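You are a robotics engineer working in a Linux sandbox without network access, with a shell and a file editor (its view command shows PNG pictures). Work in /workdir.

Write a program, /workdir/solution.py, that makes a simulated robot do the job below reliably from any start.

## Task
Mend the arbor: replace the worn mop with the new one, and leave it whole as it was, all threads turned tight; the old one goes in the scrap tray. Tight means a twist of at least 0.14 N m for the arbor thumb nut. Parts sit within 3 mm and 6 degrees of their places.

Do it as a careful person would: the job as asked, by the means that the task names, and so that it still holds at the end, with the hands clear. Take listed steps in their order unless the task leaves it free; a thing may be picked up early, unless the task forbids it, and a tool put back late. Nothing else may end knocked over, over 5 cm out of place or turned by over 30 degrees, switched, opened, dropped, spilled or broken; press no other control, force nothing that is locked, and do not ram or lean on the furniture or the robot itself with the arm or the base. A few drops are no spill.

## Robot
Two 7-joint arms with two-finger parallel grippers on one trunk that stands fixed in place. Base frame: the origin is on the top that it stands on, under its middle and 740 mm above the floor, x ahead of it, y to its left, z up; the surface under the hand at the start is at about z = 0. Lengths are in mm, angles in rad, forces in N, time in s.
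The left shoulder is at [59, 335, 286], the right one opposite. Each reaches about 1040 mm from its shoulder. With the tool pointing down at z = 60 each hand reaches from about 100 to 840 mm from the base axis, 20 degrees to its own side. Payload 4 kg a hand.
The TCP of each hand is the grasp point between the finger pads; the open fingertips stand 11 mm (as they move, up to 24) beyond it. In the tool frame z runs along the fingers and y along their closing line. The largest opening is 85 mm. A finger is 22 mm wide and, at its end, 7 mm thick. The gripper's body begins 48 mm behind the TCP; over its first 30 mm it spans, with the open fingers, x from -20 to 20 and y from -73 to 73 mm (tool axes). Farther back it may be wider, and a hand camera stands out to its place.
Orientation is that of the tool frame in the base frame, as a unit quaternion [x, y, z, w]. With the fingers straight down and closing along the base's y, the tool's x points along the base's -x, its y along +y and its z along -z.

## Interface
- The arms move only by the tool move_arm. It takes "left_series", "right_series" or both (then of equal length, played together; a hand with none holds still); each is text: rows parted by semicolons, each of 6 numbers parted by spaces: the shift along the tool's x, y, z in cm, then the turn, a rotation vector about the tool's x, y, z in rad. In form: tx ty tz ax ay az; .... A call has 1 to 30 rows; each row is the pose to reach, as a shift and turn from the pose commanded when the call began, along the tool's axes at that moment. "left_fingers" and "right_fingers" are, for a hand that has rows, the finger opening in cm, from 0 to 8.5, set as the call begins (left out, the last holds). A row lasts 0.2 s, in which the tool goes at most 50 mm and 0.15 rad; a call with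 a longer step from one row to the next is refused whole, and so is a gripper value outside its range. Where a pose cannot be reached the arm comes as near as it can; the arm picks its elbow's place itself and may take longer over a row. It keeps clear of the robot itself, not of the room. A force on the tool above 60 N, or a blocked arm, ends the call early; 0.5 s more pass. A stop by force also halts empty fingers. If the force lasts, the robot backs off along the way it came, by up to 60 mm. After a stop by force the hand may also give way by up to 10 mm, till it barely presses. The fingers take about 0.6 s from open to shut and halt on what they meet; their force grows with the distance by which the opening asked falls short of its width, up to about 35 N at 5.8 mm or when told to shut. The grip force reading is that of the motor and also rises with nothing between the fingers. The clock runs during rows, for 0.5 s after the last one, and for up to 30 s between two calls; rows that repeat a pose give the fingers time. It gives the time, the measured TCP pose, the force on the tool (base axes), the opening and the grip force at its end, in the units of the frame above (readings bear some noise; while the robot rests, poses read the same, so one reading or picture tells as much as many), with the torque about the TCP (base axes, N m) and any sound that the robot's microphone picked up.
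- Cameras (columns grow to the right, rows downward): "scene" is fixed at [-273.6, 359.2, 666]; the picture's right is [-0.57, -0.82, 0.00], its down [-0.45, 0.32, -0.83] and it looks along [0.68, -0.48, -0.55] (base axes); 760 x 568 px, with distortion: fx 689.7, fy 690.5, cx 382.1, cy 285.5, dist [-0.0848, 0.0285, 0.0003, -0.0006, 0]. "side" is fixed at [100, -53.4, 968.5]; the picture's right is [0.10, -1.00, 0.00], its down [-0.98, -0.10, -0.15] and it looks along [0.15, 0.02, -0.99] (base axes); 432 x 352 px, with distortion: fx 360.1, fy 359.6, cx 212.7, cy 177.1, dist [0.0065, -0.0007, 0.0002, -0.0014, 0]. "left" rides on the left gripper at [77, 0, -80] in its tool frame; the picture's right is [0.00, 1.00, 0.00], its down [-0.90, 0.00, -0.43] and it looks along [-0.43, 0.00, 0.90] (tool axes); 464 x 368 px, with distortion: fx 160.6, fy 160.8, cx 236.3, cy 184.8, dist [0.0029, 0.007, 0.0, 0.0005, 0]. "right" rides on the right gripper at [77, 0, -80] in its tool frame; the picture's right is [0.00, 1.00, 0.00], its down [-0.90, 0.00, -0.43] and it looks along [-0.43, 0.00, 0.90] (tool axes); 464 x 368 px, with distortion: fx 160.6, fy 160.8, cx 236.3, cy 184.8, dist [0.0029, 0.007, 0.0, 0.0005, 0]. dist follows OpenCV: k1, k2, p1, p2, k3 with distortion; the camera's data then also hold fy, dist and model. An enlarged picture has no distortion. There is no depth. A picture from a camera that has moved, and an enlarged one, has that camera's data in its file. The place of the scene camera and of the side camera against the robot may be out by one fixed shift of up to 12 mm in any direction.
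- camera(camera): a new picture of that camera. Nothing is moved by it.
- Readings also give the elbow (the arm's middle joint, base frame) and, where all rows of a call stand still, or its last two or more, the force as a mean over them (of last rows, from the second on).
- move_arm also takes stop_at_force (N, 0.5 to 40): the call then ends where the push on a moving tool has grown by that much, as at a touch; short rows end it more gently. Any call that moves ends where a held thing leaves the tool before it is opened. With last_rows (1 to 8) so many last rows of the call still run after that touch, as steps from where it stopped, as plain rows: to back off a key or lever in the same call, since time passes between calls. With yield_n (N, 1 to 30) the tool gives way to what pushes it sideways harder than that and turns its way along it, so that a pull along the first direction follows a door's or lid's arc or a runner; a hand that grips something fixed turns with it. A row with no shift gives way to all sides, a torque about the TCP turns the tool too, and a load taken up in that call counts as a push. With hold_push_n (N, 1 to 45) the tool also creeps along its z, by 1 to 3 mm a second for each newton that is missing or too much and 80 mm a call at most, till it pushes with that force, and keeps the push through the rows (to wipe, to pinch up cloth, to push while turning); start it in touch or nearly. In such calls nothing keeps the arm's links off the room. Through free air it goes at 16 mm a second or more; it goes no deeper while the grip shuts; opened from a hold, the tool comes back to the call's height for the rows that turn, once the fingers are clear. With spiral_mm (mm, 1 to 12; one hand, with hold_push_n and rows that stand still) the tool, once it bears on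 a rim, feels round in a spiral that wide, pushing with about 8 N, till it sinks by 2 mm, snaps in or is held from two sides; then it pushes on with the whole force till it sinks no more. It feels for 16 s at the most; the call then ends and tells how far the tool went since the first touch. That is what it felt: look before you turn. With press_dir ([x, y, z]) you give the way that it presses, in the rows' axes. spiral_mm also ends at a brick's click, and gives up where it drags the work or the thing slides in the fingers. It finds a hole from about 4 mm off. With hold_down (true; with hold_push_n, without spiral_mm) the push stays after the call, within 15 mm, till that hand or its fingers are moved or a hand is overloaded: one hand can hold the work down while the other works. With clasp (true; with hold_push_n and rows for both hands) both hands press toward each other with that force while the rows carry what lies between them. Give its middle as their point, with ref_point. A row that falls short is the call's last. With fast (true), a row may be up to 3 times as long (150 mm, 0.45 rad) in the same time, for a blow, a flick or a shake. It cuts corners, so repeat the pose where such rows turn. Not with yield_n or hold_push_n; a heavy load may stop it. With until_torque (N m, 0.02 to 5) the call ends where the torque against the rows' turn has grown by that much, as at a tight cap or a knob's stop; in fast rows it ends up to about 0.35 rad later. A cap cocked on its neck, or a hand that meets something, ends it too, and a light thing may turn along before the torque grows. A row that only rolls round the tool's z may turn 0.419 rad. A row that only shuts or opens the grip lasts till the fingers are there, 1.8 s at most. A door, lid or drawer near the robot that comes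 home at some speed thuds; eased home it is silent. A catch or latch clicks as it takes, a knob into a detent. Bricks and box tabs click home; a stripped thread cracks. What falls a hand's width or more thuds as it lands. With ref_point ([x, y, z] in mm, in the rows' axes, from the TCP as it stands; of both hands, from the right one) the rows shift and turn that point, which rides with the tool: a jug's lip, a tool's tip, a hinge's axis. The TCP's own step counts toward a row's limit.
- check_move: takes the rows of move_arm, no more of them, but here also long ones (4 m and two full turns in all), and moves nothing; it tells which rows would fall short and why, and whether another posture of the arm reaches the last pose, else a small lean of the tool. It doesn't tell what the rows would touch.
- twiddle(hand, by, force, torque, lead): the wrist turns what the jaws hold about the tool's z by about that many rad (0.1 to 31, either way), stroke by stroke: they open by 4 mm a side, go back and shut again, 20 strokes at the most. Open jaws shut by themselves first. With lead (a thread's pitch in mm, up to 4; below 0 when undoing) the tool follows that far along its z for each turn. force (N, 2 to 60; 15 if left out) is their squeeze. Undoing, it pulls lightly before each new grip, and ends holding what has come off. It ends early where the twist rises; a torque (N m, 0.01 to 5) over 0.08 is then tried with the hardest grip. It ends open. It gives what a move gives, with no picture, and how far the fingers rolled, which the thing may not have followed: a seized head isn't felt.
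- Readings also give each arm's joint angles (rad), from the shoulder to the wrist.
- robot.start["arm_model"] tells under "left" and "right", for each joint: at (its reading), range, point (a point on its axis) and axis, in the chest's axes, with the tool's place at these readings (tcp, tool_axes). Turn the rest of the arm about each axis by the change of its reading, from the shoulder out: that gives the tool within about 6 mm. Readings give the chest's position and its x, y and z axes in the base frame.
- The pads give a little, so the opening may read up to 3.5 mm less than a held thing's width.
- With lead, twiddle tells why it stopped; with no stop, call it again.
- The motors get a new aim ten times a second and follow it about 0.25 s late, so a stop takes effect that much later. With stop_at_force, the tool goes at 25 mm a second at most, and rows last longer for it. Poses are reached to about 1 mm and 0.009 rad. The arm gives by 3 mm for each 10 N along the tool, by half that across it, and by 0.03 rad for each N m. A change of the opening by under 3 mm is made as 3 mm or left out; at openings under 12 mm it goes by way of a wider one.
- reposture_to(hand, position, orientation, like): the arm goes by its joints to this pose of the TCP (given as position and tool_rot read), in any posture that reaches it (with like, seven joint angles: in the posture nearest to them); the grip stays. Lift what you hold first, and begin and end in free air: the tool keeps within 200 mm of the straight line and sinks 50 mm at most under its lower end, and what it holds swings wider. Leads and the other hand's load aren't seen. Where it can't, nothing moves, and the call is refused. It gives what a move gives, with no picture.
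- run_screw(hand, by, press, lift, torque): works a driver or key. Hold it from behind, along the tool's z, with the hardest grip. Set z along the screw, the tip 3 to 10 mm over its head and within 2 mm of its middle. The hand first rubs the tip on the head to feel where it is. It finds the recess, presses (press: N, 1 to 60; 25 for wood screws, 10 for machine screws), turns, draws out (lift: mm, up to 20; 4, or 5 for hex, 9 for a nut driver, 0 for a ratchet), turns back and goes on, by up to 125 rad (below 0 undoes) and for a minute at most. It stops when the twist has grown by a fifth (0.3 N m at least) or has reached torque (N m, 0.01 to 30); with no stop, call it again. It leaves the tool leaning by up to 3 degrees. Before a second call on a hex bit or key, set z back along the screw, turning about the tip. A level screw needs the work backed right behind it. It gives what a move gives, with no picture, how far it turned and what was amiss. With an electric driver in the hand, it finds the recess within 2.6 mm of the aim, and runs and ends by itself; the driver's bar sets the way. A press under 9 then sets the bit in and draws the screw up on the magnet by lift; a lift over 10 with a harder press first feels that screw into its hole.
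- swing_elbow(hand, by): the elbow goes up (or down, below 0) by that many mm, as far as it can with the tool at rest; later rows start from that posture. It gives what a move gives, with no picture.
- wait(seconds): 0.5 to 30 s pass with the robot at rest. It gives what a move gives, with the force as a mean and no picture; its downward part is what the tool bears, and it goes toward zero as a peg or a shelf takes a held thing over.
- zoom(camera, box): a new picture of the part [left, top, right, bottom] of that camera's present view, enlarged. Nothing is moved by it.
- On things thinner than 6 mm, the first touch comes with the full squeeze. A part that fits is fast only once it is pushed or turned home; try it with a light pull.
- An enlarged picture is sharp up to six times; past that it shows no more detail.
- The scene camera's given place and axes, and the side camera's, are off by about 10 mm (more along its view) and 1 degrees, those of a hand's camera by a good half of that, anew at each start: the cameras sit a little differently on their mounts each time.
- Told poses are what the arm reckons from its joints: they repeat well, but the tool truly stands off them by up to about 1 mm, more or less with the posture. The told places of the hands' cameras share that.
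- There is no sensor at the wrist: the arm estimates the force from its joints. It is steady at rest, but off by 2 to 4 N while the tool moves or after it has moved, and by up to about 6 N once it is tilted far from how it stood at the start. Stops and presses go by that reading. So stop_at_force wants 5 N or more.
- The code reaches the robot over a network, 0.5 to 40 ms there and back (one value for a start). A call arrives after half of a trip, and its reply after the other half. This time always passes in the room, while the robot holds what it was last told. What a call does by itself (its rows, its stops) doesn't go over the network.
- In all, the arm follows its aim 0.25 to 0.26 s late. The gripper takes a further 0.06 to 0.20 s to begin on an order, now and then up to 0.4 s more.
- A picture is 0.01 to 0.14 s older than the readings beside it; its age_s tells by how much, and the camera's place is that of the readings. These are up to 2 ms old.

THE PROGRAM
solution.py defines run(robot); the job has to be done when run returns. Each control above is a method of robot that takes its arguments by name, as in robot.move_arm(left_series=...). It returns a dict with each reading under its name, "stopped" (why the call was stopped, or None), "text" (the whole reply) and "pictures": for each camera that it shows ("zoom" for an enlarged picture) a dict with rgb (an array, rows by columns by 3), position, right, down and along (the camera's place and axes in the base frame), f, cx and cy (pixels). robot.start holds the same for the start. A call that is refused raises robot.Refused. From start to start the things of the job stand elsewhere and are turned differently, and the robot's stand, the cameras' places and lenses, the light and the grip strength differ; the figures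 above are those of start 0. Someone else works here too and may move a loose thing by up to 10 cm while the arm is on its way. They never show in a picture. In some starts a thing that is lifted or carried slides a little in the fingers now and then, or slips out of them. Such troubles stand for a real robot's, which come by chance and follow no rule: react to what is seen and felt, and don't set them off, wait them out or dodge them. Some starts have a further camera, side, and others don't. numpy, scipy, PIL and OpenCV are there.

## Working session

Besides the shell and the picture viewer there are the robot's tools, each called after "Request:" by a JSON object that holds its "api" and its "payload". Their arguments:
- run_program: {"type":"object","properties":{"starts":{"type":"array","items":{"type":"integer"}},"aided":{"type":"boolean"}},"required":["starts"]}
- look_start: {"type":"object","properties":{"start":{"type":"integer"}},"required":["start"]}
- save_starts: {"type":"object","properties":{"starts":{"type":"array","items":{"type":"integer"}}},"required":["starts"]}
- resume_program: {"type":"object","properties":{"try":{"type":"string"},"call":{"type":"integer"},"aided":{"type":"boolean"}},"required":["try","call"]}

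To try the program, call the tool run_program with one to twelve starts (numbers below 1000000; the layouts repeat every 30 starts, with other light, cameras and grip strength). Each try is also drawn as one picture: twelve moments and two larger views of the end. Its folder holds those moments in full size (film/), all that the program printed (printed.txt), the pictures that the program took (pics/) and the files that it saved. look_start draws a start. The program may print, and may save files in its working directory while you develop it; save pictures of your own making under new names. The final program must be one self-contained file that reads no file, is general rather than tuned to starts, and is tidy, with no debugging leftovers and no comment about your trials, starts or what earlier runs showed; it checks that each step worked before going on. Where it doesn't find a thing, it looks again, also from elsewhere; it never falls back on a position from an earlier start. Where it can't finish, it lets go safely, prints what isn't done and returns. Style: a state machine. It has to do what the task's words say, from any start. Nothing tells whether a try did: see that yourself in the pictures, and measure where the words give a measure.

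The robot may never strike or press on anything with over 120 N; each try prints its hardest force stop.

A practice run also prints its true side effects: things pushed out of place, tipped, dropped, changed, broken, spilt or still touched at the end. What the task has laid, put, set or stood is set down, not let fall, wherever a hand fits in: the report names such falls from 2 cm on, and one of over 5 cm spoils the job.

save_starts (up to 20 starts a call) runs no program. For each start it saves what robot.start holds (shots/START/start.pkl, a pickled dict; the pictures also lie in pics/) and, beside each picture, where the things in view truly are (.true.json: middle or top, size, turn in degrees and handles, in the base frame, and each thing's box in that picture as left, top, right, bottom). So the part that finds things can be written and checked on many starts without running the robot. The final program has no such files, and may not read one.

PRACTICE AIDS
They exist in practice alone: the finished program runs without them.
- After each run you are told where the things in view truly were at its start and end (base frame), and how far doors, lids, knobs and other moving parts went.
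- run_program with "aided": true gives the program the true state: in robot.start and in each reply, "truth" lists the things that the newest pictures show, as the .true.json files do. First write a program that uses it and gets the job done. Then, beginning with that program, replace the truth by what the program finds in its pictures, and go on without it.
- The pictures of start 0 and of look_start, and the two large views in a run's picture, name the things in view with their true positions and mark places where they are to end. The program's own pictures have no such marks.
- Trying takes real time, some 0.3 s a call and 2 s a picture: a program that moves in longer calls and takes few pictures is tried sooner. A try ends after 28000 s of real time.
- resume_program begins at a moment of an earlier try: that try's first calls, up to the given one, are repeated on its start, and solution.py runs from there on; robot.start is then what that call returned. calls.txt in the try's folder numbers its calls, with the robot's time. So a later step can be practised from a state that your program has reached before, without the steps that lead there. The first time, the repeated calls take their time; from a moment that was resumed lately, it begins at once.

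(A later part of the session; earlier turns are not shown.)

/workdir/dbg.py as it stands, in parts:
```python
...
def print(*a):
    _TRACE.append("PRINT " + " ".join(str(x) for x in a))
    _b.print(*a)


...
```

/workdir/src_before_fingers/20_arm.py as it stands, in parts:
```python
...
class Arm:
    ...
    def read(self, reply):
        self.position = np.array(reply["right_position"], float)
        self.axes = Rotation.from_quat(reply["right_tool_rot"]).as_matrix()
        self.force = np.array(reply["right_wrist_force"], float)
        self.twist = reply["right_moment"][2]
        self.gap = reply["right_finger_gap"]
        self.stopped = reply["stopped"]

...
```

```bash
cd /workdir && cat dbg.py explib.py | head -150; grep -l twiddle *.py runs/*/printed.txt runs/*/calls.txt 2>/dev/null | head -20; grep -n "FIRM\|SETBACKS\|^NUT\|^PITCH\|^ROLL_STEP\|^THREAD" solution.py
```

```text
# ================================================================ development aid (not in the final program)
import pickle as _pickle, sys as _sys, traceback as _tb, builtins as _b
np.set_printoptions(precision=2, suppress=True, linewidth=220, legacy='1.25')
_LOG = []
_TRUTH = {}
_TRACE = []
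_PARTS = ("arbor thumb nut", "arbor collar", "arbor flange", "worn mop", "new mop")


def _fmt(a):
    if isinstance(a, float):
        return "%.2f" % a
    if isinstance(a, tuple):
        return "(" + " ".join(_fmt(x) for x in a) + ")"
    return str(a)


def note(*a):
    _TRACE.append("    NOTE " + " ".join(_fmt(x) for x in a))


def print(*a):
    _TRACE.append("PRINT " + " ".join(str(x) for x in a))
    _b.print(*a)


class _Spy:
    def __init__(self, robot):
        self._robot = robot
        self.start = robot.start
        self.Refused = robot.Refused
        self.n = 0
        self.last = robot.start
        self.state = None
        self._truth(robot.start)

    def _truth(self, r):
        for t in r.get("truth") or []:
            if "centre" not in t or "yaw" not in t or t["name"] == "arbor flange" and abs(t["centre"][2] - 62) < 1.5:
                continue
            old = _TRUTH.get(t["name"])
            if old and t["name"] not in _PARTS and (np.linalg.norm(np.array(old["centre"]) - t["centre"]) > 2.5 or abs(old["yaw"] - t["yaw"]) > 2.5) and t["name"] in ("polishing arbor", "scrap tray", "mop peg board", "arbor leaflet"):
                _TRACE.append(f"MOVED {t['name']} {old['centre']} {old['yaw']} -> {t['centre']} {t['yaw']}")
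            elif old and t["name"] in _PARTS and np.linalg.norm(np.array(old["centre"]) - t["centre"]) > 3 and "right_position" in self.last and np.linalg.norm(np.array(t["centre"]) - self.last["right_position"]) > 40:
                _TRACE.append(f"MOVED {t['name']} {old['centre']} -> {t['centre']} tilt {t['tilt']}")
            _TRUTH[t["name"]] = t

    def __getattr__(self, name):
        def call(**k):
            f = _sys._getframe(1)
            who = []
            while f and len(who) < 30 and f.f_code.co_name != "run":
                who.append(f.f_code.co_name); f = f.f_back
            job = f.f_locals.get("self") if f else None
            if job is not None and (job.state, job.part) != self.state:
                self.state = (job.state, job.part)
                _TRACE.append(f"STATE {job.state.name} {job.part.name} after {self.n}")
            r = getattr(self._robot, name)(**k)
            self.n += 1
            if name in ("zoom", "camera"):
                self._truth(r)
                p = list(r["pictures"].values())[0]
                q = dict(p); q["rgb"] = cv2.imencode(".jpg", p["rgb"], [cv2.IMWRITE_JPEG_QUALITY, 97, cv2.IMWRITE_JPEG_SAMPLING_FACTOR, cv2.IMWRITE_JPEG_SAMPLING_FACTOR_444])[1]
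                _LOG.append(dict(n=self.n, pic=q, tcp=self.last["right_position"], gap=self.last["right_finger_gap"], truth=r.get("truth"), box=k.get("box"), who=who,
                                 mount=job.arm.mount.copy() if job else None, state=self.state and (self.state[0].name, self.state[1].name)))
                _TRACE.append(f"  #{self.n} picture {len(_LOG) - 1} {k.get('box')}")
            elif "right_position" in r:
                self.last = r
                self._truth(r)
                M = Rotation.from_quat(r["right_tool_rot"]).as_matrix()
                extra = [l for l in r["text"].split("\n") if not l.startswith(("time", "left_", "right_", "chest", "left joints", "right joints", "stopped"))]
                tr = [(t["name"].split()[-1][:3] if "mop" not in t["name"] else t["name"][:3], t["centre"], t["yaw"], t["tilt"]) for t in r.get("truth") or [] if t["name"] in _PARTS and np.linalg.norm(np.array(t["centre"]) - r["right_position"]) < 32]
                opts = {a: b for a, b in k.items() if "series" not in a and b is not None} if name == "move_arm" else name
                _TRACE.append(" ".join(str(x) for x in (f"  #{self.n} t{r['time']}", who[1] if len(who) > 1 else "", opts or "", r["right_position"], "yaw %.1f" % math.degrees(math.atan2(-M[1, 0], -M[0, 0])), "lean %.1f" % lean(-M[:, 2]),
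                      "F", r["right_wrist_force"], "Mz", r["right_moment"][2], "gap", r["right_finger_gap"], r["right_finger_force"], "j7", r["right_joint angles"][6], "E", [round(x) for x in r["right_elbow"]], "j3", r["right_joint angles"][2], ("STOP " + r["stopped"][:110]) if r["stopped"] else "", extra or "", tr or "")))
            return r
        return call


OFFSET = np.zeros(3)
_RESUME = None
_SNAPS = {}
_BYNAME = {p.name: p for p in OLD_STACK + NEW_STACK}


def _plain(x):
    if isinstance(x, Part): return ("P", x.name)
    if isinstance(x, State): return ("S", x.name)
    if isinstance(x, Fit): return ("F", [_plain(y) for y in x])
    if isinstance(x, TableMap): return ("T", _plain({k: v for k, v in x.__dict__.items() if k != "colour"}))
    if isinstance(x, Counter): return ("C", [])
    if isinstance(x, dict): return ("D", [(_plain(k), _plain(v)) for k, v in x.items()])
    if isinstance(x, list): return ("L", [_plain(y) for y in x])
    return ("V", x)


def _rich(x):
    k, v = x
    if k == "P": return _BYNAME[v]
    if k == "S": return State[v]
    if k == "F": return Fit(*[_rich(y) for y in v])
    if k == "T":
        t = TableMap.__new__(TableMap); t.__dict__.update(_rich(v)); return t
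    if k == "C": return Counter()
    if k == "D": return {_rich(a): _rich(b) for a, b in v}
    if k == "L": return [_rich(y) for y in v]
    return v


def _snap(job, n):
    import zlib
    arm = {k: v for k, v in job.arm.__dict__.items() if k != "robot"}
    arm["lens"] = dict(cx=arm["lens"]["cx"], cy=arm["lens"]["cy"], f=arm["lens"]["f"], rgb=np.zeros(arm["lens"]["rgb"].shape[:2] + (0,)))
    _SNAPS[n] = zlib.compress(_pickle.dumps((_plain({k: v for k, v in job.__dict__.items() if k not in ("robot", "arm")}), arm)))


def _hook(job):
    pass


def _start(robot):
    import zlib, base64
    if _RESUME is None:
        job = Job(robot)
    else:
        robot.n, blob = _RESUME
        state, arm = _pickle.loads(zlib.decompress(base64.b64decode(blob)))
        job = Job.__new__(Job); job.__dict__.update(_rich(state)); job.robot = robot
        job.arm = Arm.__new__(Arm); job.arm.__dict__.update(arm); job.arm.robot = robot
        robot.last = dict(right_position=job.arm.position.tolist(), right_finger_gap=job.arm.gap)
    for s in State:
        if s is not State.DONE:
            def wrapped(f=getattr(job, s.name.lower())):
                _snap2(job, robot.n); return f()
            _WRAP[s.name.lower()] = wrapped
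    job.__class__ = type("Job", (Job,), {k: (lambda self, w=w: w()) for k, w in _WRAP.items()})
    _hook(job)
    job.run()


_WRAP = {}


def _snap2(job, n):
    if n not in _SNAPS: _snap(job, n)


def run(robot):
runs/004_start9/printed.txt
runs/004_start9/calls.txt
runs/005_start9/calls.txt
runs/006_start9/calls.txt
runs/007_start9/calls.txt
runs/008_start9/calls.txt
30:NUT = Part("thumb nut", 15, 14, 129, 26, 44, True,
33:NUT_UNDERSIDE = (("ring", 4.35, 0.4), ("near", 7.7, 0.6), ("ring", 14.9, 4.3), *wall(14.9, 4.7, 13))
48:PITCH = 1.25
49:THREAD_LENGTH = 7.5                                 # from the nut's first catch to its seat
368:ROLL_STEP = 0.2
768:FIRM = TIGHT + 0.07                                 # leaves room for the noise of the torque reading
769:SETBACKS = 6                                        # allowed for each state and part
834:        return state if self.setbacks[self.state, self.part] <= SETBACKS else State.GIVE_UP
1327:            if (arm.stopped or not self.nut_rise) and self.twist_on_nut() > FIRM:
1337:            if self.arm.yaw > self.arbor_yaw() - 0.8 and self.twist_on_nut() > FIRM:
```

```bash
cd /workdir && python - <<'E'
import glob,re
rows=[]
for f in sorted(glob.glob('runs/*/trace.txt')):
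    t=open(f).read()
    tw=re.findall(r'NOTE twist (\S+)',t)
    if not tw: continue
    g=[float(x) for x in re.findall(r"until_torque.*?gap \S+ (\S+)",t)]
    rows.append((f.split('/')[1],max(g) if g else None,tw))
for r in rows[-90:]: print(r[0],r[1],' '.join(r[2]))
E
```

```text
016_start0 35.7 0.38 0.49
016_start4 36.4 0.38 0.39
022_start1 37.0 -0.01 0.01 0.22 0.08 0.33 0.00 0.52 -0.01 0.49 -0.02 0.37 0.00
022_start11 43.2 0.00 0.03 0.23 0.40
022_start17 32.2 0.49 0.10 0.50 0.10 0.45 0.08 0.50 0.08 0.46 0.11
022_start24 32.1 0.01 0.15 0.45 0.30
022_start3 36.6 0.01 0.25 0.41
022_start9 40.1 0.35 0.51
023_start12 36.2 -0.01 0.36 0.39
023_start18 36.0 0.39 0.38
023_start21 29.3 0.32 0.28
023_start26 45.3 0.01 0.25 0.24
023_start29 45.5 0.02 0.22 0.56
023_start31 40.1 0.65 0.49
023_start47 35.1 0.22 0.32
023_start5 32.1 0.46 0.31
029_start104 38.2 0.03 0.21 0.50 0.59
029_start105 44.8 0.24 0.23
029_start106 44.0 0.03 0.49 0.40
029_start109 42.4 0.61 0.48
029_start110 39.2 0.70 0.56
029_start112 39.4 0.16 0.15 0.24 0.30
029_start113 32.1 0.00 0.02 0.23 0.55
029_start115 31.4 0.26 0.56
029_start117 40.2 0.65 0.49
029_start118 29.3 0.21 0.28 0.25
033_start120 34.1 0.04 0.01 0.55 0.57
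033_start127 37.1 0.24 0.49
033_start201 36.1 0.57 0.18 0.47 0.41
033_start217 38.3 0.50 0.21 0.50 0.21 0.21 0.51 0.53
033_start223 43.4 0.40 0.53
033_start231 31.2 0.32 0.41
033_start240 37.1 0.42 0.33
033_start247 38.3 0.20 0.23 0.58
033_start255 38.2 0.04 0.23 0.51
033_start257 42.2 0.55 0.22
033_start27 33.0 0.10 0.24 0.35
033_start28 35.7 0.01 0.55 0.13 0.46 0.14 0.55 0.21 0.58 0.05 0.22 0.22
038_start402 36.0 0.52 0.21 0.22 0.38
038_start406 41.5 0.36 0.50
038_start407 36.0 0.46 0.30
```

```bash
cd /workdir && cat runs/004_start9/printed.txt | cut -c1-400 | head -40; for r in 005 006 007 008; do echo == $r; cut -c1-330 runs/${r}_start9/printed.txt | head -50; done; tail -25 dbg.py
```

```text
[ 76.2    0.41 -81.2 ] [-0.43 -0.    0.9 ] [-0.  1.  0.]
move_arm {} t 1.8 [369.4  72.1 371.1] rot [0.11 0.   0.11] F [0.2, 0.3, 0.1] M [-0.05, 0.11, 0.1] gap 85.1 0.1 j7 2.421 | None []
move_arm {} t 4.0 [229.  -32.3 261.4] rot [0.   0.   0.11] F [1.0, 0.7, 0.7] M [-0.1, 0.22, -0.17] gap 85.1 0.1 j7 1.923 | None []
move_arm {} t 5.5 [227.4 -31.9 259.6] rot [0.   0.   0.11] F [0.2, 0.2, 0.4] M [0.0, 0.1, 0.08] gap 85.1 0.0 j7 1.918 | None []
move_arm {} t 6.4 [227.1 -32.2 189.3] rot [ 0.11  0.   -0.46] F [1.8, -0.5, 1.1] M [0.09, 0.36, 0.07] gap 85.1 0.0 j7 1.888 | None []
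move_arm {} t 7.1 [228.8 -32.  190.3] rot [ 0.   -0.11  0.11] F [1.3, -1.2, 0.3] M [-0.19, 0.16, 0.12] gap 85.1 0.2 j7 1.885 | None []
move_arm {} t 10.0 [227.6 -32.  189.8] rot [ 0.    0.   90.16] F [2.1, -0.7, -0.5] M [0.08, 0.37, -0.01] gap 85.1 0.1 j7 0.473 | None []
move_arm {} t 10.7 [227.6 -32.  189.8] rot [ 0.    0.   90.08] F [2.1, -0.6, -0.6] M [0.08, 0.37, 0.01] gap 85.1 0.0 j7 0.475 | None []
move_arm {} t 13.6 [228.6 -31.7 189.6] rot [  -0.54   -0.54 -179.88] F [-0.5, 0.4, -1.0] M [0.13, 0.15, 0.01] gap 85.1 0.1 j7 -0.935 | None []
move_arm {} t 14.3 [228.3 -31.7 190.9] rot [   0.18    0.18 -180.  ] F [0.6, -0.6, -0.7] M [0.15, 0.24, -0.1] gap 85.1 0.1 j7 -0.948 | None []
move_arm {} t 17.4 [227.3 -32.7 174.3] rot [-0.25 -0.25 89.84] F [0.2, 1.4, 0.1] M [-0.09, 0.08, -0.04] gap 85.1 0.1 j7 0.466 | None []
move_arm {} t 18.1 [228.1 -31.9 175.8] rot [ 0.13  0.25 89.84] F [0.8, 0.3, -0.4] M [-0.07, 0.29, 0.02] gap 85.1 0.2 j7 0.485 | None []
move_arm {'left_fingers': 4.5} t 19.2 [228.3 -31.9 175.8] rot [ 0.13  0.25 89.84] F [1.5, -0.1, -0.4] M [0.0, 0.4, -0.04] gap 45.3 0.0 j7 0.485 | None []
move_arm {} t 19.9 [228.  -31.4 154.6] rot [ 0.25 -0.25 90.32] F [1.8, 0.3, 0.5] M [-0.14, 0.46, 0.1] gap 45.3 0.1 j7 0.468 | None []
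move_arm {} t 20.6 [228.1 -31.5 154.8] rot [ 0.13  0.38 89.84] F [0.5, -0.2, 0.5] M [-0.01, 0.16, -0.05] gap 45.3 0.0 j7 0.487 | None []
move_arm {'left_fingers': 0.0} t 21.7 [228.6 -32.1 155. ] rot [-0.38  0.25 89.84] F [0.7, -0.7, 1.3] M [0.13, 0.28, 0.06] gap 28.8 40.2 j7 0.483 | None []
twiddle {'hand': 'left', 'by': -12, 'force': 25, 'lead': -1.25} t 88.3 [228.4 -31.2 157.2] rot [   1.26   -0.   -123.53] F [0.6, 0.4, -0.3] M [0.03, 0.1, -0.17] gap 43.9 0.0 j7 -1.932 | None ['fingers rolled: -12.008', 'strokes: 6']
[('polishing arbor', [228.0, -32.0, 70.0], -105.0), ('arbor flange', [228.0, -32.0, 108.0], -105.0), ('arbor collar', [228.0, -32.0, 120.0], -105.0), ('arbor thumb nut', [228.0, -32.0, 138.0], -139.0), ('arbor leaflet', [538.0, -28.0, 133.0], -80.0)]
twiddle {'hand': 'left', 'by': -12, 'force': 25, 'lead': -1.25} t 159.6 [228.5 -31.8 159.6] rot [   1.44    1.76 -156.08] F [1.5, 0.1, 1.1] M [0.04, 0.37, 0.06] gap 43.9 0.2 j7 -1.438 | None ['fingers rolled: -12.008', 'strokes: 5']
[('polishing arbor', [228.0, -32.0, 70.0], -105.0), ('arbor flange', [228.0, -32.0, 108.0], -105.0), ('arbor collar', [228.0, -32.0, 120.0], -105.0), ('arbor thumb nut', [228.0, -32.0, 141.0], -171.0), ('arbor leaflet', [538.0, -28.0, 133.0], -80.0)]
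twiddle {'hand': 'left', 'by': -12, 'force': 25, 'lead': -1.25} t 222.4 [228.  -31.6 162.3] rot [  1.53  -0.24 -45.54] F [1.1, -0.5, -0.4] M [0.08, 0.25, -0.09] gap 44.4 0.0 j7 -3.068 | None ['fingers rolled: -11.345', 'strokes: 5']
[('polishing arbor', [228.0, -32.0, 70.0], -105.0), ('arbor flange', [228.0, -32.0, 108.0], -105.0), ('arbor collar', [228.0, -32.0, 120.0], -105.0), ('arbor thumb nut', [228.0, -32.0, 143.0], 119.0), ('arbor leaflet', [538.0, -28.0, 133.0], -80.0)]
twiddle {'hand': 'left', 'by': -12, 'force': 25, 'lead': -1.25} t 301.7 [227.2 -32.1 164.1] rot [   2.26    1.78 -159.  ] F [2.6, 0.0, 0.2] M [-0.07, 0.49, 0.05] gap 44.4 0.1 j7 -1.466 | it turns too hard, or the strokes slip, at about 0.57 N m ['fingers rolled: -7.662', 'strokes: 8', 'stopped: it turns too hard, or the strokes slip, at about 0.57 N m']
[('polishing arbor', [228.0, -32.0, 70.0], -105.0), ('arbor flange', [228.0, -32.0, 108.0], -105.0), ('arbor collar', [228.0, -32.0, 120.0], -105.0), ('arbor thumb nut', [228.0, -32.0, 143.0], -58.0), ('arbor leaflet', [538.0, -28.0, 133.0], -80.0)]
== 005
wait {'seconds': 0.5} t 223.4 [227.9 -31.5 162.5] rot [  1.53  -0.24 -45.54] F [1.1, -0.5, -0.3] M [0.08, 0.23, -0.1] gap 44.4 0.0 j7 -3.068 | None []
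[ 76.73   0.78 -80.52] [-0.43 -0.    0.9 ] [-0.  1.  0.]
move_arm {} t 224.2 [228.1 -32.1 161.5] rot [  0.12   0.12 -44.92] F [2.0, -0.4, -0.2] M [-0.1, 0.6, 0.19] gap 44.4 0.0 j7 -3.019 | None []
move_arm {} t 227.1 [228.  -31.9 162.5] rot [   0.15    0.15 -135.23] F [2.6, 1.2, 0.8] M [-0.03, 0.52, 0.12] gap 44.4 0.0 j7 -1.665 | None []
move_arm {} t 230.0 [228.2 -32.3 161.9] rot [  0.     0.15 135.08] F [2.0, -1.2, 0.9] M [-0.12, 0.18, 0.1] gap 44.4 0.0 j7 -0.302 | None []
move_arm {} t 231.7 [227.7 -32.3 162.1] rot [-0.13  0.   89.84] F [1.0, 1.0, -0.7] M [-0.01, 0.26, -0.08] gap 44.4 0.1 j7 0.379 | None []
move_arm {} t 232.4 [227.7 -32.3 162.2] rot [-0.13  0.   90.  ] F [1.1, 1.1, -0.7] M [-0.03, 0.27, -0.05] gap 44.4 0.0 j7 0.375 | None []
move_arm {'left_fingers': 0.0} t 233.5 [228.7 -31.4 162.1] rot [-0.13  0.   90.49] F [2.6, 0.1, -1.4] M [-0.1, 0.09, 0.09] gap 29.9 39.7 j7 0.372 | None []
wait {'seconds': 0.5} t 234.5 [228.7 -31.4 162.1] rot [-0.13  0.   90.32] F [3.1, 0.1, -1.3] M [-0.11, 0.07, 0.11] gap 29.9 40.1 j7 0.37 | None []
   TRUTH [('polishing arbor', [228.0, -32.0, 70.0], -105.0, 0), ('new mop', [340.0, 169.0, 13.0], -73.0, 12), ('arbor flange', [228.0, -32.0, 108.0], -105.0, 0), ('arbor collar', [228.0, -32.0, 120.0], -105.0, 0), ('arbor thumb nut', [228.0, -32.0, 143.0], 119.0, 0), ('worn mop', [228.0, -32.0, 97.0], -105.0, 0)]
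move_arm {} t 236.6 [228.7 -31.5 162.1] rot [-0.13 -0.13 90.49] F [5.8, -1.4, -8.1] M [-0.15, 0.07, 0.1] gap 29.9 40.1 j7 0.368 | None []
   TRUTH [('polishing arbor', [228.0, -32.0, 70.0], -105.0, 0), ('new mop', [340.0, 169.0, 13.0], -73.0, 12), ('arbor flange', [228.0, -32.0, 108.0], -105.0, 0), ('arbor collar', [228.0, -32.0, 120.0], -105.0, 0), ('arbor thumb nut', [228.0, -32.0, 143.0], 119.0, 0), ('worn mop', [228.0, -32.0, 97.0], -105.0, 0)]
move_arm {} t 240.5 [228.2 -31.5 162.9] rot [   0.49    0.16 -160.19] F [6.9, -1.5, -10.0] M [0.04, 0.22, -0.07] gap 29.9 39.6 j7 -1.299 | None []
   TRUTH [('polishing arbor', [228.0, -32.0, 70.0], -105.0, 0), ('new mop', [340.0, 169.0, 13.0], -73.0, 12), ('arbor flange', [228.0, -32.0, 108.0], -105.0, 0), ('arbor collar', [228.0, -32.0, 120.0], -105.0, 0), ('arbor thumb nut', [228.0, -32.0, 143.0], -132.0, 0), ('worn mop', [228.0, -32.0, 97.0], -105.0, 0)]
move_arm {'stop_at_force': 15} t 243.8 [227.2 -32.8 181.4] rot [  -0.16   -0.16 -160.3 ] F [1.3, 0.7, 0.1] M [-0.09, 0.23, 0.12] gap 0.0 32.3 j7 -1.311 | stopped in row 14 (left hand): the held thing left the tool; the commanded pose is now the measured one ['stopped in row 14 (left hand): the held thing left the tool; the comma
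move_arm {'stop_at_force': 15} t 246.7 [227.8 -32.5 190.3] rot [   0.33    0.33 -160.19] F [2.0, 0.4, -0.9] M [-0.01, 0.56, 0.07] gap 0.0 32.4 j7 -1.326 | None []
   TRUTH [('polishing arbor', [224.0, -34.0, 70.0], -109.0, 0), ('new mop', [340.0, 169.0, 13.0], -73.0, 12), ('arbor flange', [224.0, -34.0, 108.0], -109.0, 0), ('arbor collar', [224.0, -34.0, 120.0], -109.0, 0), ('arbor thumb nut', [224.0, -34.0, 143.0], -146.0, 0), ('worn mop', [224.0, -34.0, 97.0], -109.0, 0)]
== 006
wait {'seconds': 0.5} t 223.4 [227.9 -31.5 162.5] rot [  1.53  -0.24 -45.54] F [1.2, -0.5, -0.3] M [0.06, 0.25, -0.08] gap 44.4 0.0 j7 -3.068 | None []
[ 76.73   0.78 -80.52] [-0.43 -0.    0.9 ] [-0.  1.  0.]
move_arm {} t 224.2 [228.1 -32.1 161.6] rot [  0.12   0.12 -45.03] F [2.5, -0.3, 0.0] M [-0.08, 0.7, 0.26] gap 44.4 0.0 j7 -3.021 | None []
move_arm {'left_fingers': 4.5} t 224.9 [228.1 -32.3 161.7] rot [  0.12   0.12 -45.13] F [2.4, -0.3, 0.0] M [-0.07, 0.7, 0.26] gap 44.4 0.0 j7 -3.021 | None []
move_arm {'left_fingers': 0.0} t 237.7 [228.4 -31.5 162.5] rot [  0.35   0.12 -19.81] F [2.7, 2.9, -0.3] M [-0.24, 0.37, 0.11] gap 29.2 40.0 j7 2.051 | None []
move_arm {} t 239.8 [228.5 -31.8 162.6] rot [ 0.23 -0.12 25.07] F [2.3, 3.1, -0.1] M [-0.2, -0.06, 0.05] gap 29.2 39.9 j7 1.372 | None []
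   TRUTH [(' arbor', [228.0, -32.0, 70.0], -105.0, 0), ('mb nut', [228.0, -32.0, 143.0], 162.0, 0)]
move_arm {} t 241.9 [228.7 -31.9 162.8] rot [ 0.12  0.   70.21] F [2.4, -1.5, 1.9] M [0.18, 0.15, -0.09] gap 29.2 40.1 j7 0.686 | None []
   TRUTH [(' arbor', [228.0, -32.0, 70.0], -105.0, 0), ('mb nut', [228.0, -32.0, 143.0], -153.0, 0)]
move_arm {} t 244.0 [228.9 -31.9 163. ] rot [  0.27  -0.14 115.16] F [2.8, 2.1, 0.0] M [-0.06, 0.31, -0.09] gap 29.2 39.0 j7 0.01 | None []
   TRUTH [(' arbor', [228.0, -32.0, 70.0], -105.0, 0), ('mb nut', [228.0, -32.0, 143.0], -108.0, 0)]
move_arm {} t 246.1 [228.9 -31.9 162.9] rot [  0.32   0.   159.96] F [2.7, 2.0, -0.2] M [-0.31, 0.3, 0.09] gap 29.2 40.0 j7 -0.681 | None []
   TRUTH [(' arbor', [228.0, -32.0, 70.0], -105.0, 0), ('mb nut', [228.0, -32.0, 143.0], -63.0, 0)]
move_arm {} t 248.2 [228.7 -31.7 162.9] rot [   0.16    0.16 -154.71] F [2.7, 1.9, 0.7] M [0.12, 0.08, 0.16] gap 29.2 39.5 j7 -1.372 | None []
   TRUTH [(' arbor', [228.0, -32.0, 70.0], -105.0, 0), ('mb nut', [228.0, -32.0, 143.0], -18.0, 0)]
move_arm {} t 250.3 [228.6 -31.6 163. ] rot [   0.13    0.4  -110.11] F [2.6, 3.5, 1.5] M [0.04, 0.57, -0.16] gap 29.2 40.0 j7 -2.053 | None []
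   TRUTH [(' arbor', [228.0, -32.0, 70.0], -105.0, 0), ('mb nut', [228.0, -33.0, 143.0], 27.0, 0)]
move_arm {} t 252.4 [228.4 -31.5 163.1] rot [  0.12  -0.12 -64.68] F [0.3, 2.1, -0.4] M [0.01, 0.24, 0.12] gap 29.2 40.0 j7 -2.731 | None []
   TRUTH [(' arbor', [228.0, -32.0, 70.0], -105.0, 0), ('mb nut', [228.0, -33.0, 144.0], 72.0, 0)]
move_arm {} t 253.7 [228.4 -32.2 166.3] rot [  0.    -0.24 -64.93] F [1.3, 0.3, 0.2] M [0.13, 0.28, 0.06] gap 29.2 40.0 j7 -2.733 | None []
   TRUTH [(' arbor', [228.0, -32.0, 70.0], -105.0, 0), ('mb nut', [228.0, -33.0, 147.0], 72.0, 0)]
FREE
move_arm {} t 255.0 [228.7 -31.9 186.4] rot [  0.    -0.24 -64.93] F [0.2, -0.7, -0.5] M [0.09, 0.23, 0.01] gap 29.2 40.3 j7 -2.747 | None []
   TRUTH [(' arbor', [228.0, -32.0, 70.0], -105.0, 0), ('mb nut', [229.0, -33.0, 167.0], 72.0, 0)]
   TRUTH [(' arbor', [228.0, -32.0, 70.0], -105.0, 0), ('mb nut', [229.0, -33.0, 167.0], 72.0, 0)]
== 007
wait {'seconds': 0.5} t 256.1 [228.6 -31.7 186.6] rot [  0.    -0.24 -64.93] F [0.3, -0.6, -0.6] M [0.08, 0.23, 0.03] gap 29.2 39.9 j7 -2.747 | None []
[ 77.05   0.79 -80.46] [-0.43  0.    0.9 ] [-0.  1. -0.]
move_arm {} t 256.8 [227.8 -32.1 199.8] rot [  0.12   0.36 -64.93] F [0.7, 1.1, -0.2] M [-0.08, 0.24, -0.13] gap 29.2 39.7 j7 -2.765 | None []
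move_arm {} t 259.7 [228.1 -33.3 200.2] rot [   0.16   -0.   -159.96] F [1.0, 0.5, 0.4] M [-0.12, 0.38, 0.01] gap 29.2 39.2 j7 -1.316 | None []
move_arm {} t 263.0 [227.5 -31.2 199.4] rot [ 0.    0.13 99.82] F [1.3, -1.2, 0.2] M [0.04, 0.31, 0.08] gap 29.2 40.4 j7 0.3 | None []
move_arm {} t 266.1 [228.3 -31.8 200.3] rot [ 0.11 -0.34  0.23] F [1.5, -2.4, -0.4] M [0.38, 0.39, 0.08] gap 29.2 40.4 j7 1.874 | None []
move_arm {} t 267.4 [350.8  39.6 199.1] rot [-0.34  0.23 -0.23] F [0.1, 1.1, -1.5] M [-0.25, 0.25, 0.06] gap 29.2 39.8 j7 2.258 | None []
move_arm {} t 269.4 [349.9  40.1  31.9] rot [-0.23 -0.11  0.34] F [1.8, -0.3, -0.8] M [-0.11, 0.33, 0.04] gap 29.2 39.7 j7 2.154 | None []
move_arm {'stop_at_force': 5} t 271.6 [349.5  40.3  26.6] rot [-0.23 -0.11  0.34] F [1.8, 0.4, 1.5] M [-0.13, 0.33, 0.11] gap 29.2 39.7 j7 2.149 | stopped in row 8 (left hand): the force on the tool changed by as much as was asked; the commanded pose now lies on the row's line, as far along as the tool got ["stopped in row 8 (le
   TRUTH [('mb nut', [350.0, 40.0, 7.0], 137.0, 0)]
move_arm {'left_fingers': 4.5} t 272.5 [349.5  40.4  26.5] rot [-0.23  0.    0.34] F [2.0, 0.4, 1.2] M [-0.13, 0.33, 0.11] gap 45.3 0.1 j7 2.149 | None []
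   TRUTH [('mb nut', [350.0, 40.0, 7.0], 137.0, 0)]
move_arm {} t 273.4 [350.5  40.2  60.3] rot [ 0.    0.34 -0.23] F [2.2, 1.4, 0.2] M [-0.04, 0.42, 0.03] gap 45.3 0.1 j7 2.171 | None []
move_arm {} t 274.7 [349.2  39.7 200.2] rot [ 0.   -0.23 -0.23] F [0.8, -0.7, 0.7] M [0.13, 0.17, -0.1] gap 45.3 0.0 j7 2.243 | None []
move_arm {'left_fingers': 4.0} t 275.4 [349.3  39.7 200.3] rot [ 0.   -0.23 -0.23] F [0.3, -0.7, 0.3] M [0.0, 0.29, -0.15] gap 40.0 0.1 j7 2.244 | None []
move_arm {} t 277.4 [229.  -31.7 185.3] rot [-0.23  0.34  0.11] F [0.6, -0.3, 2.1] M [-0.11, 0.23, -0.05] gap 40.0 0.1 j7 1.868 | None []
move_arm {} t 279.0 [227.6 -31.8 139.9] rot [ 0.11 -0.11 -0.46] F [1.6, -0.5, -0.2] M [-0.06, 0.26, 0.07] gap 40.0 0.0 j7 1.822 | None []
move_arm {'left_fingers': 0.0} t 280.1 [227.7 -31.9 139.9] rot [ 0.11 -0.11 -0.46] F [1.4, -0.4, -0.2] M [-0.07, 0.24, 0.08] gap 19.1 39.8 j7 1.822 | None []
move_arm {'stop_at_force': 10} t 282.9 [228.5 -31.9 190.2] rot [ 0.   -0.11  0.11] F [2.3, 0.8, -1.3] M [-0.13, 0.46, -0.03] gap 19.1 40.1 j7 1.868 | None []
   TRUTH [(' arbor', [228.0, -32.0, 70.0], -105.0, 0), ('collar', [229.0, -33.0, 170.0], -105.0, 0)]
move_arm {} t 284.0 [350.5 -39.8 198.9] rot [0.11 0.11 0.11] F [0.8, 0.6, 1.4] M [-0.13, 0.28, -0.01] gap 19.1 40.0 j7 2.094 | None []
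move_arm {} t 286.1 [349.7 -40.3  33.4] rot [0.11 0.   0.11] F [0.9, -0.3, 2.2] M [0.15, 0.13, -0.06] gap 19.1 39.9 j7 2.03 | None []
move_arm {'stop_at_force': 5} t 288.8 [350.6 -40.2  28.3] rot [-0.34  0.34  0.11] F [2.7, -1.8, 0.2] M [0.39, 0.48, 0.2] gap 19.1 39.4 j7 2.035 | stopped in row 10 (left hand): the force on the tool changed by as much as was asked; the commanded pose now lies on the row's line, as far along as the tool got ["stopped in row 10 (l
   TRUTH [('collar', [351.0, -41.0, 8.0], -106.0, 0)]
move_arm {'left_fingers': 4.0} t 289.9 [350.6 -40.2  28.2] rot [-0.34  0.34  0.11] F [2.6, -1.6, -0.3] M [0.36, 0.49, 0.18] gap 40.0 0.1 j7 2.035 | None []
   TRUTH [('collar', [351.0, -41.0, 8.0], -106.0, 0)]
move_arm {} t 290.7 [349.4 -39.7  60.8] rot [ 0.   -0.11 -0.46] F [2.1, -0.3, 0.6] M [-0.17, 0.38, -0.2] gap 40.0 0.0 j7 2.042 | None []
move_arm {} t 292.0 [349.5 -39.4 199.7] rot [-0.23 -0.34  0.11] F [3.1, -0.8, 0.0] M [0.01, 0.47, -0.1] gap 40.0 0.1 j7 2.098 | None []
move_arm {'left_fingers': 4.8} t 292.9 [349.7 -39.5 199.1] rot [0.   0.   0.11] F [2.1, -0.1, 1.2] M [-0.08, 0.34, 0.13] gap 48.1 0.0 j7 2.1 | None []
move_arm {} t 294.9 [228.4 -32.3 184.8] rot [ 0.   -0.11  0.11] F [2.3, 0.7, -0.1] M [0.18, 0.65, 0.02] gap 48.1 0.1 j7 1.85 | None []
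move_arm {} t 296.5 [228.  -31.  130.1] rot [0.11 0.   0.  ] F [2.3, -0.4, 0.8] M [0.09, 0.4, 0.16] gap 48.1 0.0 j7 1.822 | None []
move_arm {'left_fingers': 0.0} t 297.4 [228.8 -31.7 130. ] rot [0.11 0.   0.  ] F [0.7, 0.1, 0.5] M [-0.06, 0.27, 0.12] gap 30.8 39.4 j7 1.824 | None []
move_arm {'stop_at_force': 10} t 300.5 [227.7 -31.9 191.1] rot [0.11 0.   0.  ] F [2.1, 0.4, -0.4] M [-0.12, 0.46, -0.07] gap 30.8 39.5 j7 1.859 | None []
   TRUTH [(' arbor', [228.0, -32.0, 70.0], -105.0, 0), ('flange', [227.0, -33.0, 169.0], -105.0, 0)]
move_arm {} t 302.6 [ 363.9 -115.5  199.6] rot [-0.34  0.23 -0.11] F [1.6, 0.4, -0.1] M [-0.11, 0.6, 0.01] gap 30.8 39.7 j7 2.042 | None []
move_arm {} t 305.3 [ 364.5 -115.6   32. ] rot [-0.11  0.34  0.  ] F [1.8, 0.5, 0.9] M [0.01, 0.31, 0.05] gap 30.8 39.4 j7 1.99 | None []
move_arm {'stop_at_force': 5} t 307.8 [ 365.1 -115.1   26.5] rot [0.23 0.   0.  ] F [1.5, -0.2, 2.5] M [0.07, 0.17, 0.04] gap 30.8 39.7 j7 1.983 | stopped in row 10 (left hand): the force on the tool changed by as much as was asked; the commanded pose now lies on the row's line, as far along as the tool got ["stopped in row 10 (
   TRUTH [('flange', [364.0, -116.0, 4.0], -105.0, 0)]
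move_arm {'left_fingers': 4.8} t 308.9 [ 365.1 -115.1   26.4] rot [0.23 0.11 0.  ] F [1.7, -0.5, 2.2] M [0.09, 0.2, 0.04] gap 48.1 0.1 j7 1.983 | None []
   TRUTH [('flange', [364.0, -116.0, 4.0], -105.0, 0)]
move_arm {} t 309.6 [ 364.3 -114.8   59.9] rot [-0.23 -0.23 -0.11] F [1.0, 0.9, -0.6] M [-0.17, 0.14, 0.1] gap 48.1 0.1 j7 1.986 | None []
move_arm {} t 311.7 [ 365.5 -115.9  199.5] rot [-0.11  0.11  0.  ] F [0.3, 0.6, 0.9] M [-0.04, 0.14, 0.07] gap 48.1 0.1 j7 2.039 | None []
move_arm {'left_fingers': 7.2} t 313.6 [ 365.3 -115.6  200.2] rot [-0.11  0.11  0.  ] F [0.4, 0.2, -0.1] M [0.11, 0.14, 0.12] gap 72.0 0.1 j7 2.039 | None []
move_arm {} t 315.7 [228.2 -32.2 184.5] rot [ 0.34 -0.34  0.  ] F [1.6, 0.8, 0.7] M [-0.11, 0.31, -0.05] gap 72.0 0.0 j7 1.84 | None []
move_arm {} t 317.4 [228.  -32.5 111.7] rot [-0.23  0.    0.  ] F [-0.3, -0.9, 0.4] M [0.06, 0.19, 0.03] gap 72.0 0.1 j7 1.805 | None []
move_arm {'left_fingers': 0.0} t 319.0 [228.  -32.  111.8] rot [-0.11  0.    0.  ] F [-0.1, -0.8, -0.5] M [-0.03, 0.07, -0.1] gap 53.6 39.8 j7 1.805 | None []
move_arm {'stop_at_force': 10} t 322.7 [228.4 -31.7 190.2] rot [-0.11  0.    0.  ] F [2.6, 0.1, 0.1] M [0.01, 0.59, 0.14] gap 53.6 39.5 j7 1.859 | None []
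   TRUTH [(' arbor', [228.0, -32.0, 70.0], -105.0, 0), ('rn mop', [229.0, -32.0, 176.0], -105.0, 1)]
move_arm {} t 324.2 [ 263.6 -214.6  189.5] rot [0. 0. 0.] F [1.9, 0.4, 1.3] M [0.0, 0.49, 0.06] gap 53.6 40.1 j7 1.792 | None []
move_arm {} t 325.5 [ 264.5 -213.5   34.6] rot [-0.23  0.    0.  ] F [0.0, -0.1, 0.0] M [-0.04, 0.27, 0.08] gap 53.6 39.9 j7 1.756 | None []
== 008
wait {'seconds': 0.5} t 368.6 [ 151.  -130.   189.8] rot [ 0.23  0.11 -0.23] F [0.5, 1.3, 1.1] M [-0.15, 0.19, -0.01] gap 44.9 0.0 j7 1.578 | None []
[ 76.36   0.21 -79.95] [-0.43 -0.    0.9 ] [0. 1. 0.]
move_arm {} t 370.7 [198.5  -1.6 198.6] rot [ 0.   -0.11  0.23] F [1.8, -0.2, 0.8] M [0.03, 0.45, 0.12] gap 44.9 0.1 j7 1.808 | None []
move_arm {} t 373.0 [339.9 169.6 203.7] rot [ 0.   -0.11  0.34] F [1.5, 0.3, 1.5] M [0.01, 0.3, -0.01] gap 44.9 0.2 j7 2.548 | None []
move_arm {'left_fingers': 7.5} t 374.8 [339.9 169.6 203.7] rot [ 0.   -0.11 -0.23] F [0.8, 1.3, 1.7] M [-0.26, 0.2, 0.02] gap 74.8 0.2 j7 2.555 | None []
move_arm {} t 375.9 [340.2 169.   83. ] rot [0.   0.11 0.34] F [2.6, 0.3, 0.8] M [0.13, 0.45, 0.07] gap 74.8 0.1 j7 2.449 | None []
move_arm {} t 377.6 [350.4 169.   62.1] rot [-0.23 11.93  0.23] F [0.9, 0.6, 1.3] M [-0.02, 0.23, 0.17] gap 74.8 0.1 j7 2.62 | None []
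move_arm {} t 379.0 [343.4 168.8  27.9] rot [-0.11 11.93 -0.34] F [1.2, 0.7, 0.4] M [0.12, 0.4, 0.11] gap 74.8 0.1 j7 2.601 | None []
move_arm {'left_fingers': 0.0} t 380.6 [343.4 168.7  28. ] rot [-0.11 11.93 -0.34] F [1.0, 0.9, 0.5] M [0.08, 0.37, 0.12] gap 54.1 39.7 j7 2.601 | None []
move_arm {} t 381.5 [339.9 169.   73. ] rot [-0.11 11.93  0.11] F [0.8, 1.9, 0.0] M [-0.02, 0.37, -0.12] gap 54.1 39.7 j7 2.597 | None []
move_arm {} t 382.7 [339.8 170.  203. ] rot [0.11 0.23 0.34] F [1.1, -0.2, 0.7] M [0.01, 0.41, 0.06] gap 54.1 39.3 j7 2.548 | None []
   TRUTH [('ew mop', [339.0, 169.0, 187.0], -73.0, 1)]
move_arm {} t 385.1 [227.9 -31.3 167.6] rot [ 0.    0.34 -0.23] F [1.8, -0.2, 1.2] M [0.05, 0.24, -0.06] gap 54.1 40.1 j7 1.812 | None []
   TRUTH [(' arbor', [228.0, -32.0, 70.0], -105.0, 0), ('ew mop', [227.0, -32.0, 152.0], -73.0, 1)]
move_arm {'stop_at_force': 6} t 388.7 [228.7 -31.7 143. ] rot [ 0.    0.34 -0.23] F [3.1, 0.8, 1.1] M [-0.09, 0.44, 0.05] gap 54.1 39.8 j7 1.812 | stopped in row 15 (left hand): the force on the tool changed by as much as was asked; the commanded pose now lies on the row's line, as far along as the tool got ["stopped in row 15 (
   TRUTH [(' arbor', [228.0, -32.0, 70.0], -105.0, 0), ('ew mop', [227.0, -32.0, 127.0], -73.0, 1)]
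move_arm {'left_fingers': 7.0} t 389.6 [228.7 -31.7 142.9] rot [ 0.    0.34 -0.23] F [2.9, 0.2, 0.6] M [-0.1, 0.43, 0.05] gap 69.9 0.2 j7 1.812 | None []
   TRUTH [(' arbor', [228.0, -32.0, 70.0], -105.0, 0), ('ew mop', [227.0, -32.0, 97.0], -72.0, 0)]
move_arm {} t 390.6 [226.9 -32.  200.5] rot [-0.11 -0.46  0.23] F [2.1, 0.5, -1.0] M [0.0, 0.41, -0.03] gap 69.9 0.1 j7 1.827 | None []
move_arm {'left_fingers': 4.8} t 391.8 [226.9 -32.  200.4] rot [-0.11 -0.46  0.23] F [2.1, 0.5, -1.0] M [0.0, 0.41, -0.04] gap 48.1 0.0 j7 1.827 | None []
move_arm {} t 393.2 [ 364.  -115.4  199.1] rot [0.23 0.   0.  ] F [2.8, 0.4, 1.6] M [-0.1, 0.72, 0.02] gap 48.1 0.0 j7 2.011 | None []
move_arm {} t 395.2 [ 363.3 -115.7   26.3] rot [-0.34  0.23  0.  ] F [1.8, 0.3, 0.1] M [-0.08, 0.26, -0.01] gap 48.1 0.1 j7 1.936 | None []
move_arm {'left_fingers': 0.0} t 396.8 [ 363.5 -115.7   26.3] rot [-0.34  0.23  0.  ] F [1.9, 0.3, 0.1] M [-0.06, 0.29, -0.02] gap 30.8 39.4 j7 1.936 | None []
move_arm {} t 398.3 [ 363.6 -116.3  200.6] rot [0.11 0.   0.  ] F [1.9, 0.0, 0.5] M [0.06, 0.46, -0.03] gap 30.8 39.5 j7 2.0 | None []
move_arm {} t 400.3 [229.3 -32.7 170.3] rot [0. 0. 0.] F [0.0, 0.3, -0.7] M [-0.08, 0.27, -0.13] gap 30.8 39.6 j7 1.819 | None []
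   TRUTH [(' arbor', [228.0, -32.0, 70.0], -105.0, 0), ('flange', [230.0, -33.0, 148.0], -105.0, 0)]
move_arm {'stop_at_force': 6} t 401.9 [229.2 -32.5 166.1] rot [0.11 0.   0.  ] F [1.5, 1.4, -0.2] M [-0.02, 0.29, 0.08] gap 30.8 39.7 j7 1.815 | stopped in row 5 (left hand): the force on the tool changed by as much as was asked; the commanded pose now lies on the row's line, as far along as the tool got ["stopped in row 5 (left
   TRUTH [(' arbor', [228.0, -32.0, 70.0], -105.0, 0), ('flange', [230.0, -33.0, 144.0], -105.0, 0)]
move_arm {'left_fingers': 4.8} t 402.8 [229.2 -32.6 166. ] rot [0.11 0.   0.  ] F [1.5, 1.2, -0.5] M [-0.03, 0.28, 0.06] gap 48.1 0.0 j7 1.815 | None []
   TRUTH [(' arbor', [228.0, -32.0, 70.0], -105.0, 0), ('flange', [330.0, -62.0, 4.0], -133.0, 180)]
move_arm {} t 403.5 [227.9 -31.1 200.7] rot [ 0.   -0.11  0.  ] F [0.9, 0.8, -0.8] M [-0.11, 0.19, -0.1] gap 48.1 0.0 j7 1.838 | None []
move_arm {'left_fingers': 4.0} t 404.4 [227.9 -31.2 200.4] rot [ 0.   -0.11  0.  ] F [0.5, 1.3, -0.8] M [-0.23, 0.18, -0.14] gap 40.0 0.0 j7 1.838 | None []
move_arm {} t 406.3 [350.3 -41.7 199.4] rot [ 0.   -0.11 -0.11] F [1.3, 1.0, 0.3] M [-0.1, 0.41, -0.1] gap 40.0 0.2 j7 2.054 | None []
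move_arm {} t 408.3 [350.8 -41.5  30.4] rot [-0.57  0.34  0.23] F [-2.0, -1.2, 9.7] M [-0.2, 0.3, 0.01] gap 40.5 1.4 j7 1.977 | None []
move_arm {'left_fingers': 0.0} t 409.2 [352.8 -41.5  32.5] rot [-0.57  0.23  0.11] F [1.3, -0.5, 11.5] M [-0.24, 0.37, -0.03] gap 18.9 39.6 j7 1.979 | None []
move_arm {} t 411.2 [351.2 -40.5 192.5] rot [0.46 0.   0.11] F [3.1, -0.4, 0.8] M [-0.08, 0.61, 0.04] gap 18.9 40.0 j7 2.058 | None []
move_arm {} t 413.1 [227.7 -31.4 172.1] rot [0.   0.34 0.11] F [0.5, -0.9, 1.1] M [0.15, 0.19, 0.15] gap 18.9 40.3 j7 1.813 | None []
   TRUTH [(' arbor', [228.0, -32.0, 70.0], -105.0, 0), ('collar', [231.0, -32.0, 150.0], -160.0, 11)]
move_arm {'stop_at_force': 6} t 414.3 [227.8 -31.3 171.8] rot [0.11 0.34 0.11] F [0.5, -0.5, 1.5] M [0.13, 0.07, 0.11] gap 18.9 40.5 j7 1.812 | stopped in row 4 (left hand): the force on the tool changed by as much as was asked; the commanded pose now lies on the row's line, as far along as the tool got ["stopped in row 4 (left 
   TRUTH [(' arbor', [228.0, -32.0, 70.0], -105.0, 0), ('collar', [231.0, -32.0, 149.0], -160.0, 11)]
move_arm {'left_fingers': 4.0} t 415.4 [227.8 -31.3 171.7] rot [0.11 0.34 0.11] F [0.5, -0.5, 1.2] M [0.1, 0.08, 0.12] gap 39.6 0.1 j7 1.812 | None []
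   TRUTH [(' arbor', [228.0, -32.0, 70.0], -105.0, 0), ('collar', [423.0, 3.0, 11.0], 33.0, 164)]
move_arm {} t 416.1 [227.7 -31.3 200.7] rot [-0.34 -0.11 -0.34] F [2.1, -0.1, -0.9] M [0.07, 0.34, 0.02] gap 39.6 0.1 j7 1.836 | None []
move_arm {'left_fingers': 4.5} t 417.0 [227.7 -31.3 200.7] rot [-0.34 -0.23 -0.34] F [2.1, -0.1, -1.0] M [0.08, 0.33, 0.02] gap 44.9 0.0 j7 1.836 | None []
move_arm {} t 419.1 [349.6  39.7 200.4] rot [0.11 0.11 0.11] F [2.3, -0.4, 0.8] M [-0.02, 0.47, 0.04] gap 44.9 0.1 j7 2.187 | None []
move_arm {} t 421.8 [350.3  40.3  26.4] rot [0.   0.11 0.11] F [0.6, 1.3, 0.2] M [-0.29, 0.04, -0.05] gap 44.9 0.1 j7 2.051 | None []
move_arm {'left_fingers': 0.0} t 422.9 [350.6  39.9  26.4] rot [-0.34 -0.23  0.11] F [2.6, 0.3, 0.6] M [-0.02, 0.45, 0.04] gap 29.2 40.1 j7 2.047 | None []
move_arm {} t 425.0 [349.7  38.7 199.5] rot [ 0.23  0.   -0.46] F [1.7, 2.0, 0.2] M [-0.42, 0.49, 0.02] gap 29.2 39.8 j7 2.19 | None []
move_arm {} t 428.7 [228.3 -31.9 199.1] rot [  0.42  -0.28 119.9 ] F [0.4, 0.0, -0.5] M [0.13, 0.03, 0.0] gap 29.2 39.3 j7 -0.079 | None []
move_arm {} t 433.0 [228.1 -32.6 200.2] rot [  0.13  -0.38 -89.59] F [1.2, -0.8, 1.1] M [-0.07, 0.36, 0.07] gap 29.2 40.2 j7 -2.477 | None []
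            def wrapped(f=getattr(job, s.name.lower())):
                _snap2(job, robot.n); return f()
            _WRAP[s.name.lower()] = wrapped
    job.__class__ = type("Job", (Job,), {k: (lambda self, w=w: w()) for k, w in _WRAP.items()})
    _hook(job)
    job.run()


_WRAP = {}


def _snap2(job, n):
    if n not in _SNAPS: _snap(job, n)


def run(robot):
    try:
        _start(_Spy(robot))
    except Exception:
        _TRACE.append("CRASH " + _tb.format_exc())
        _b.print(_tb.format_exc()[-600:])
    finally:
        _pickle.dump(_LOG, open("log.pkl", "wb"))
        _pickle.dump(_SNAPS, open("snaps.pkl", "wb"))
        open("trace.txt", "w").write("\n".join(_TRACE) + "\n")
```

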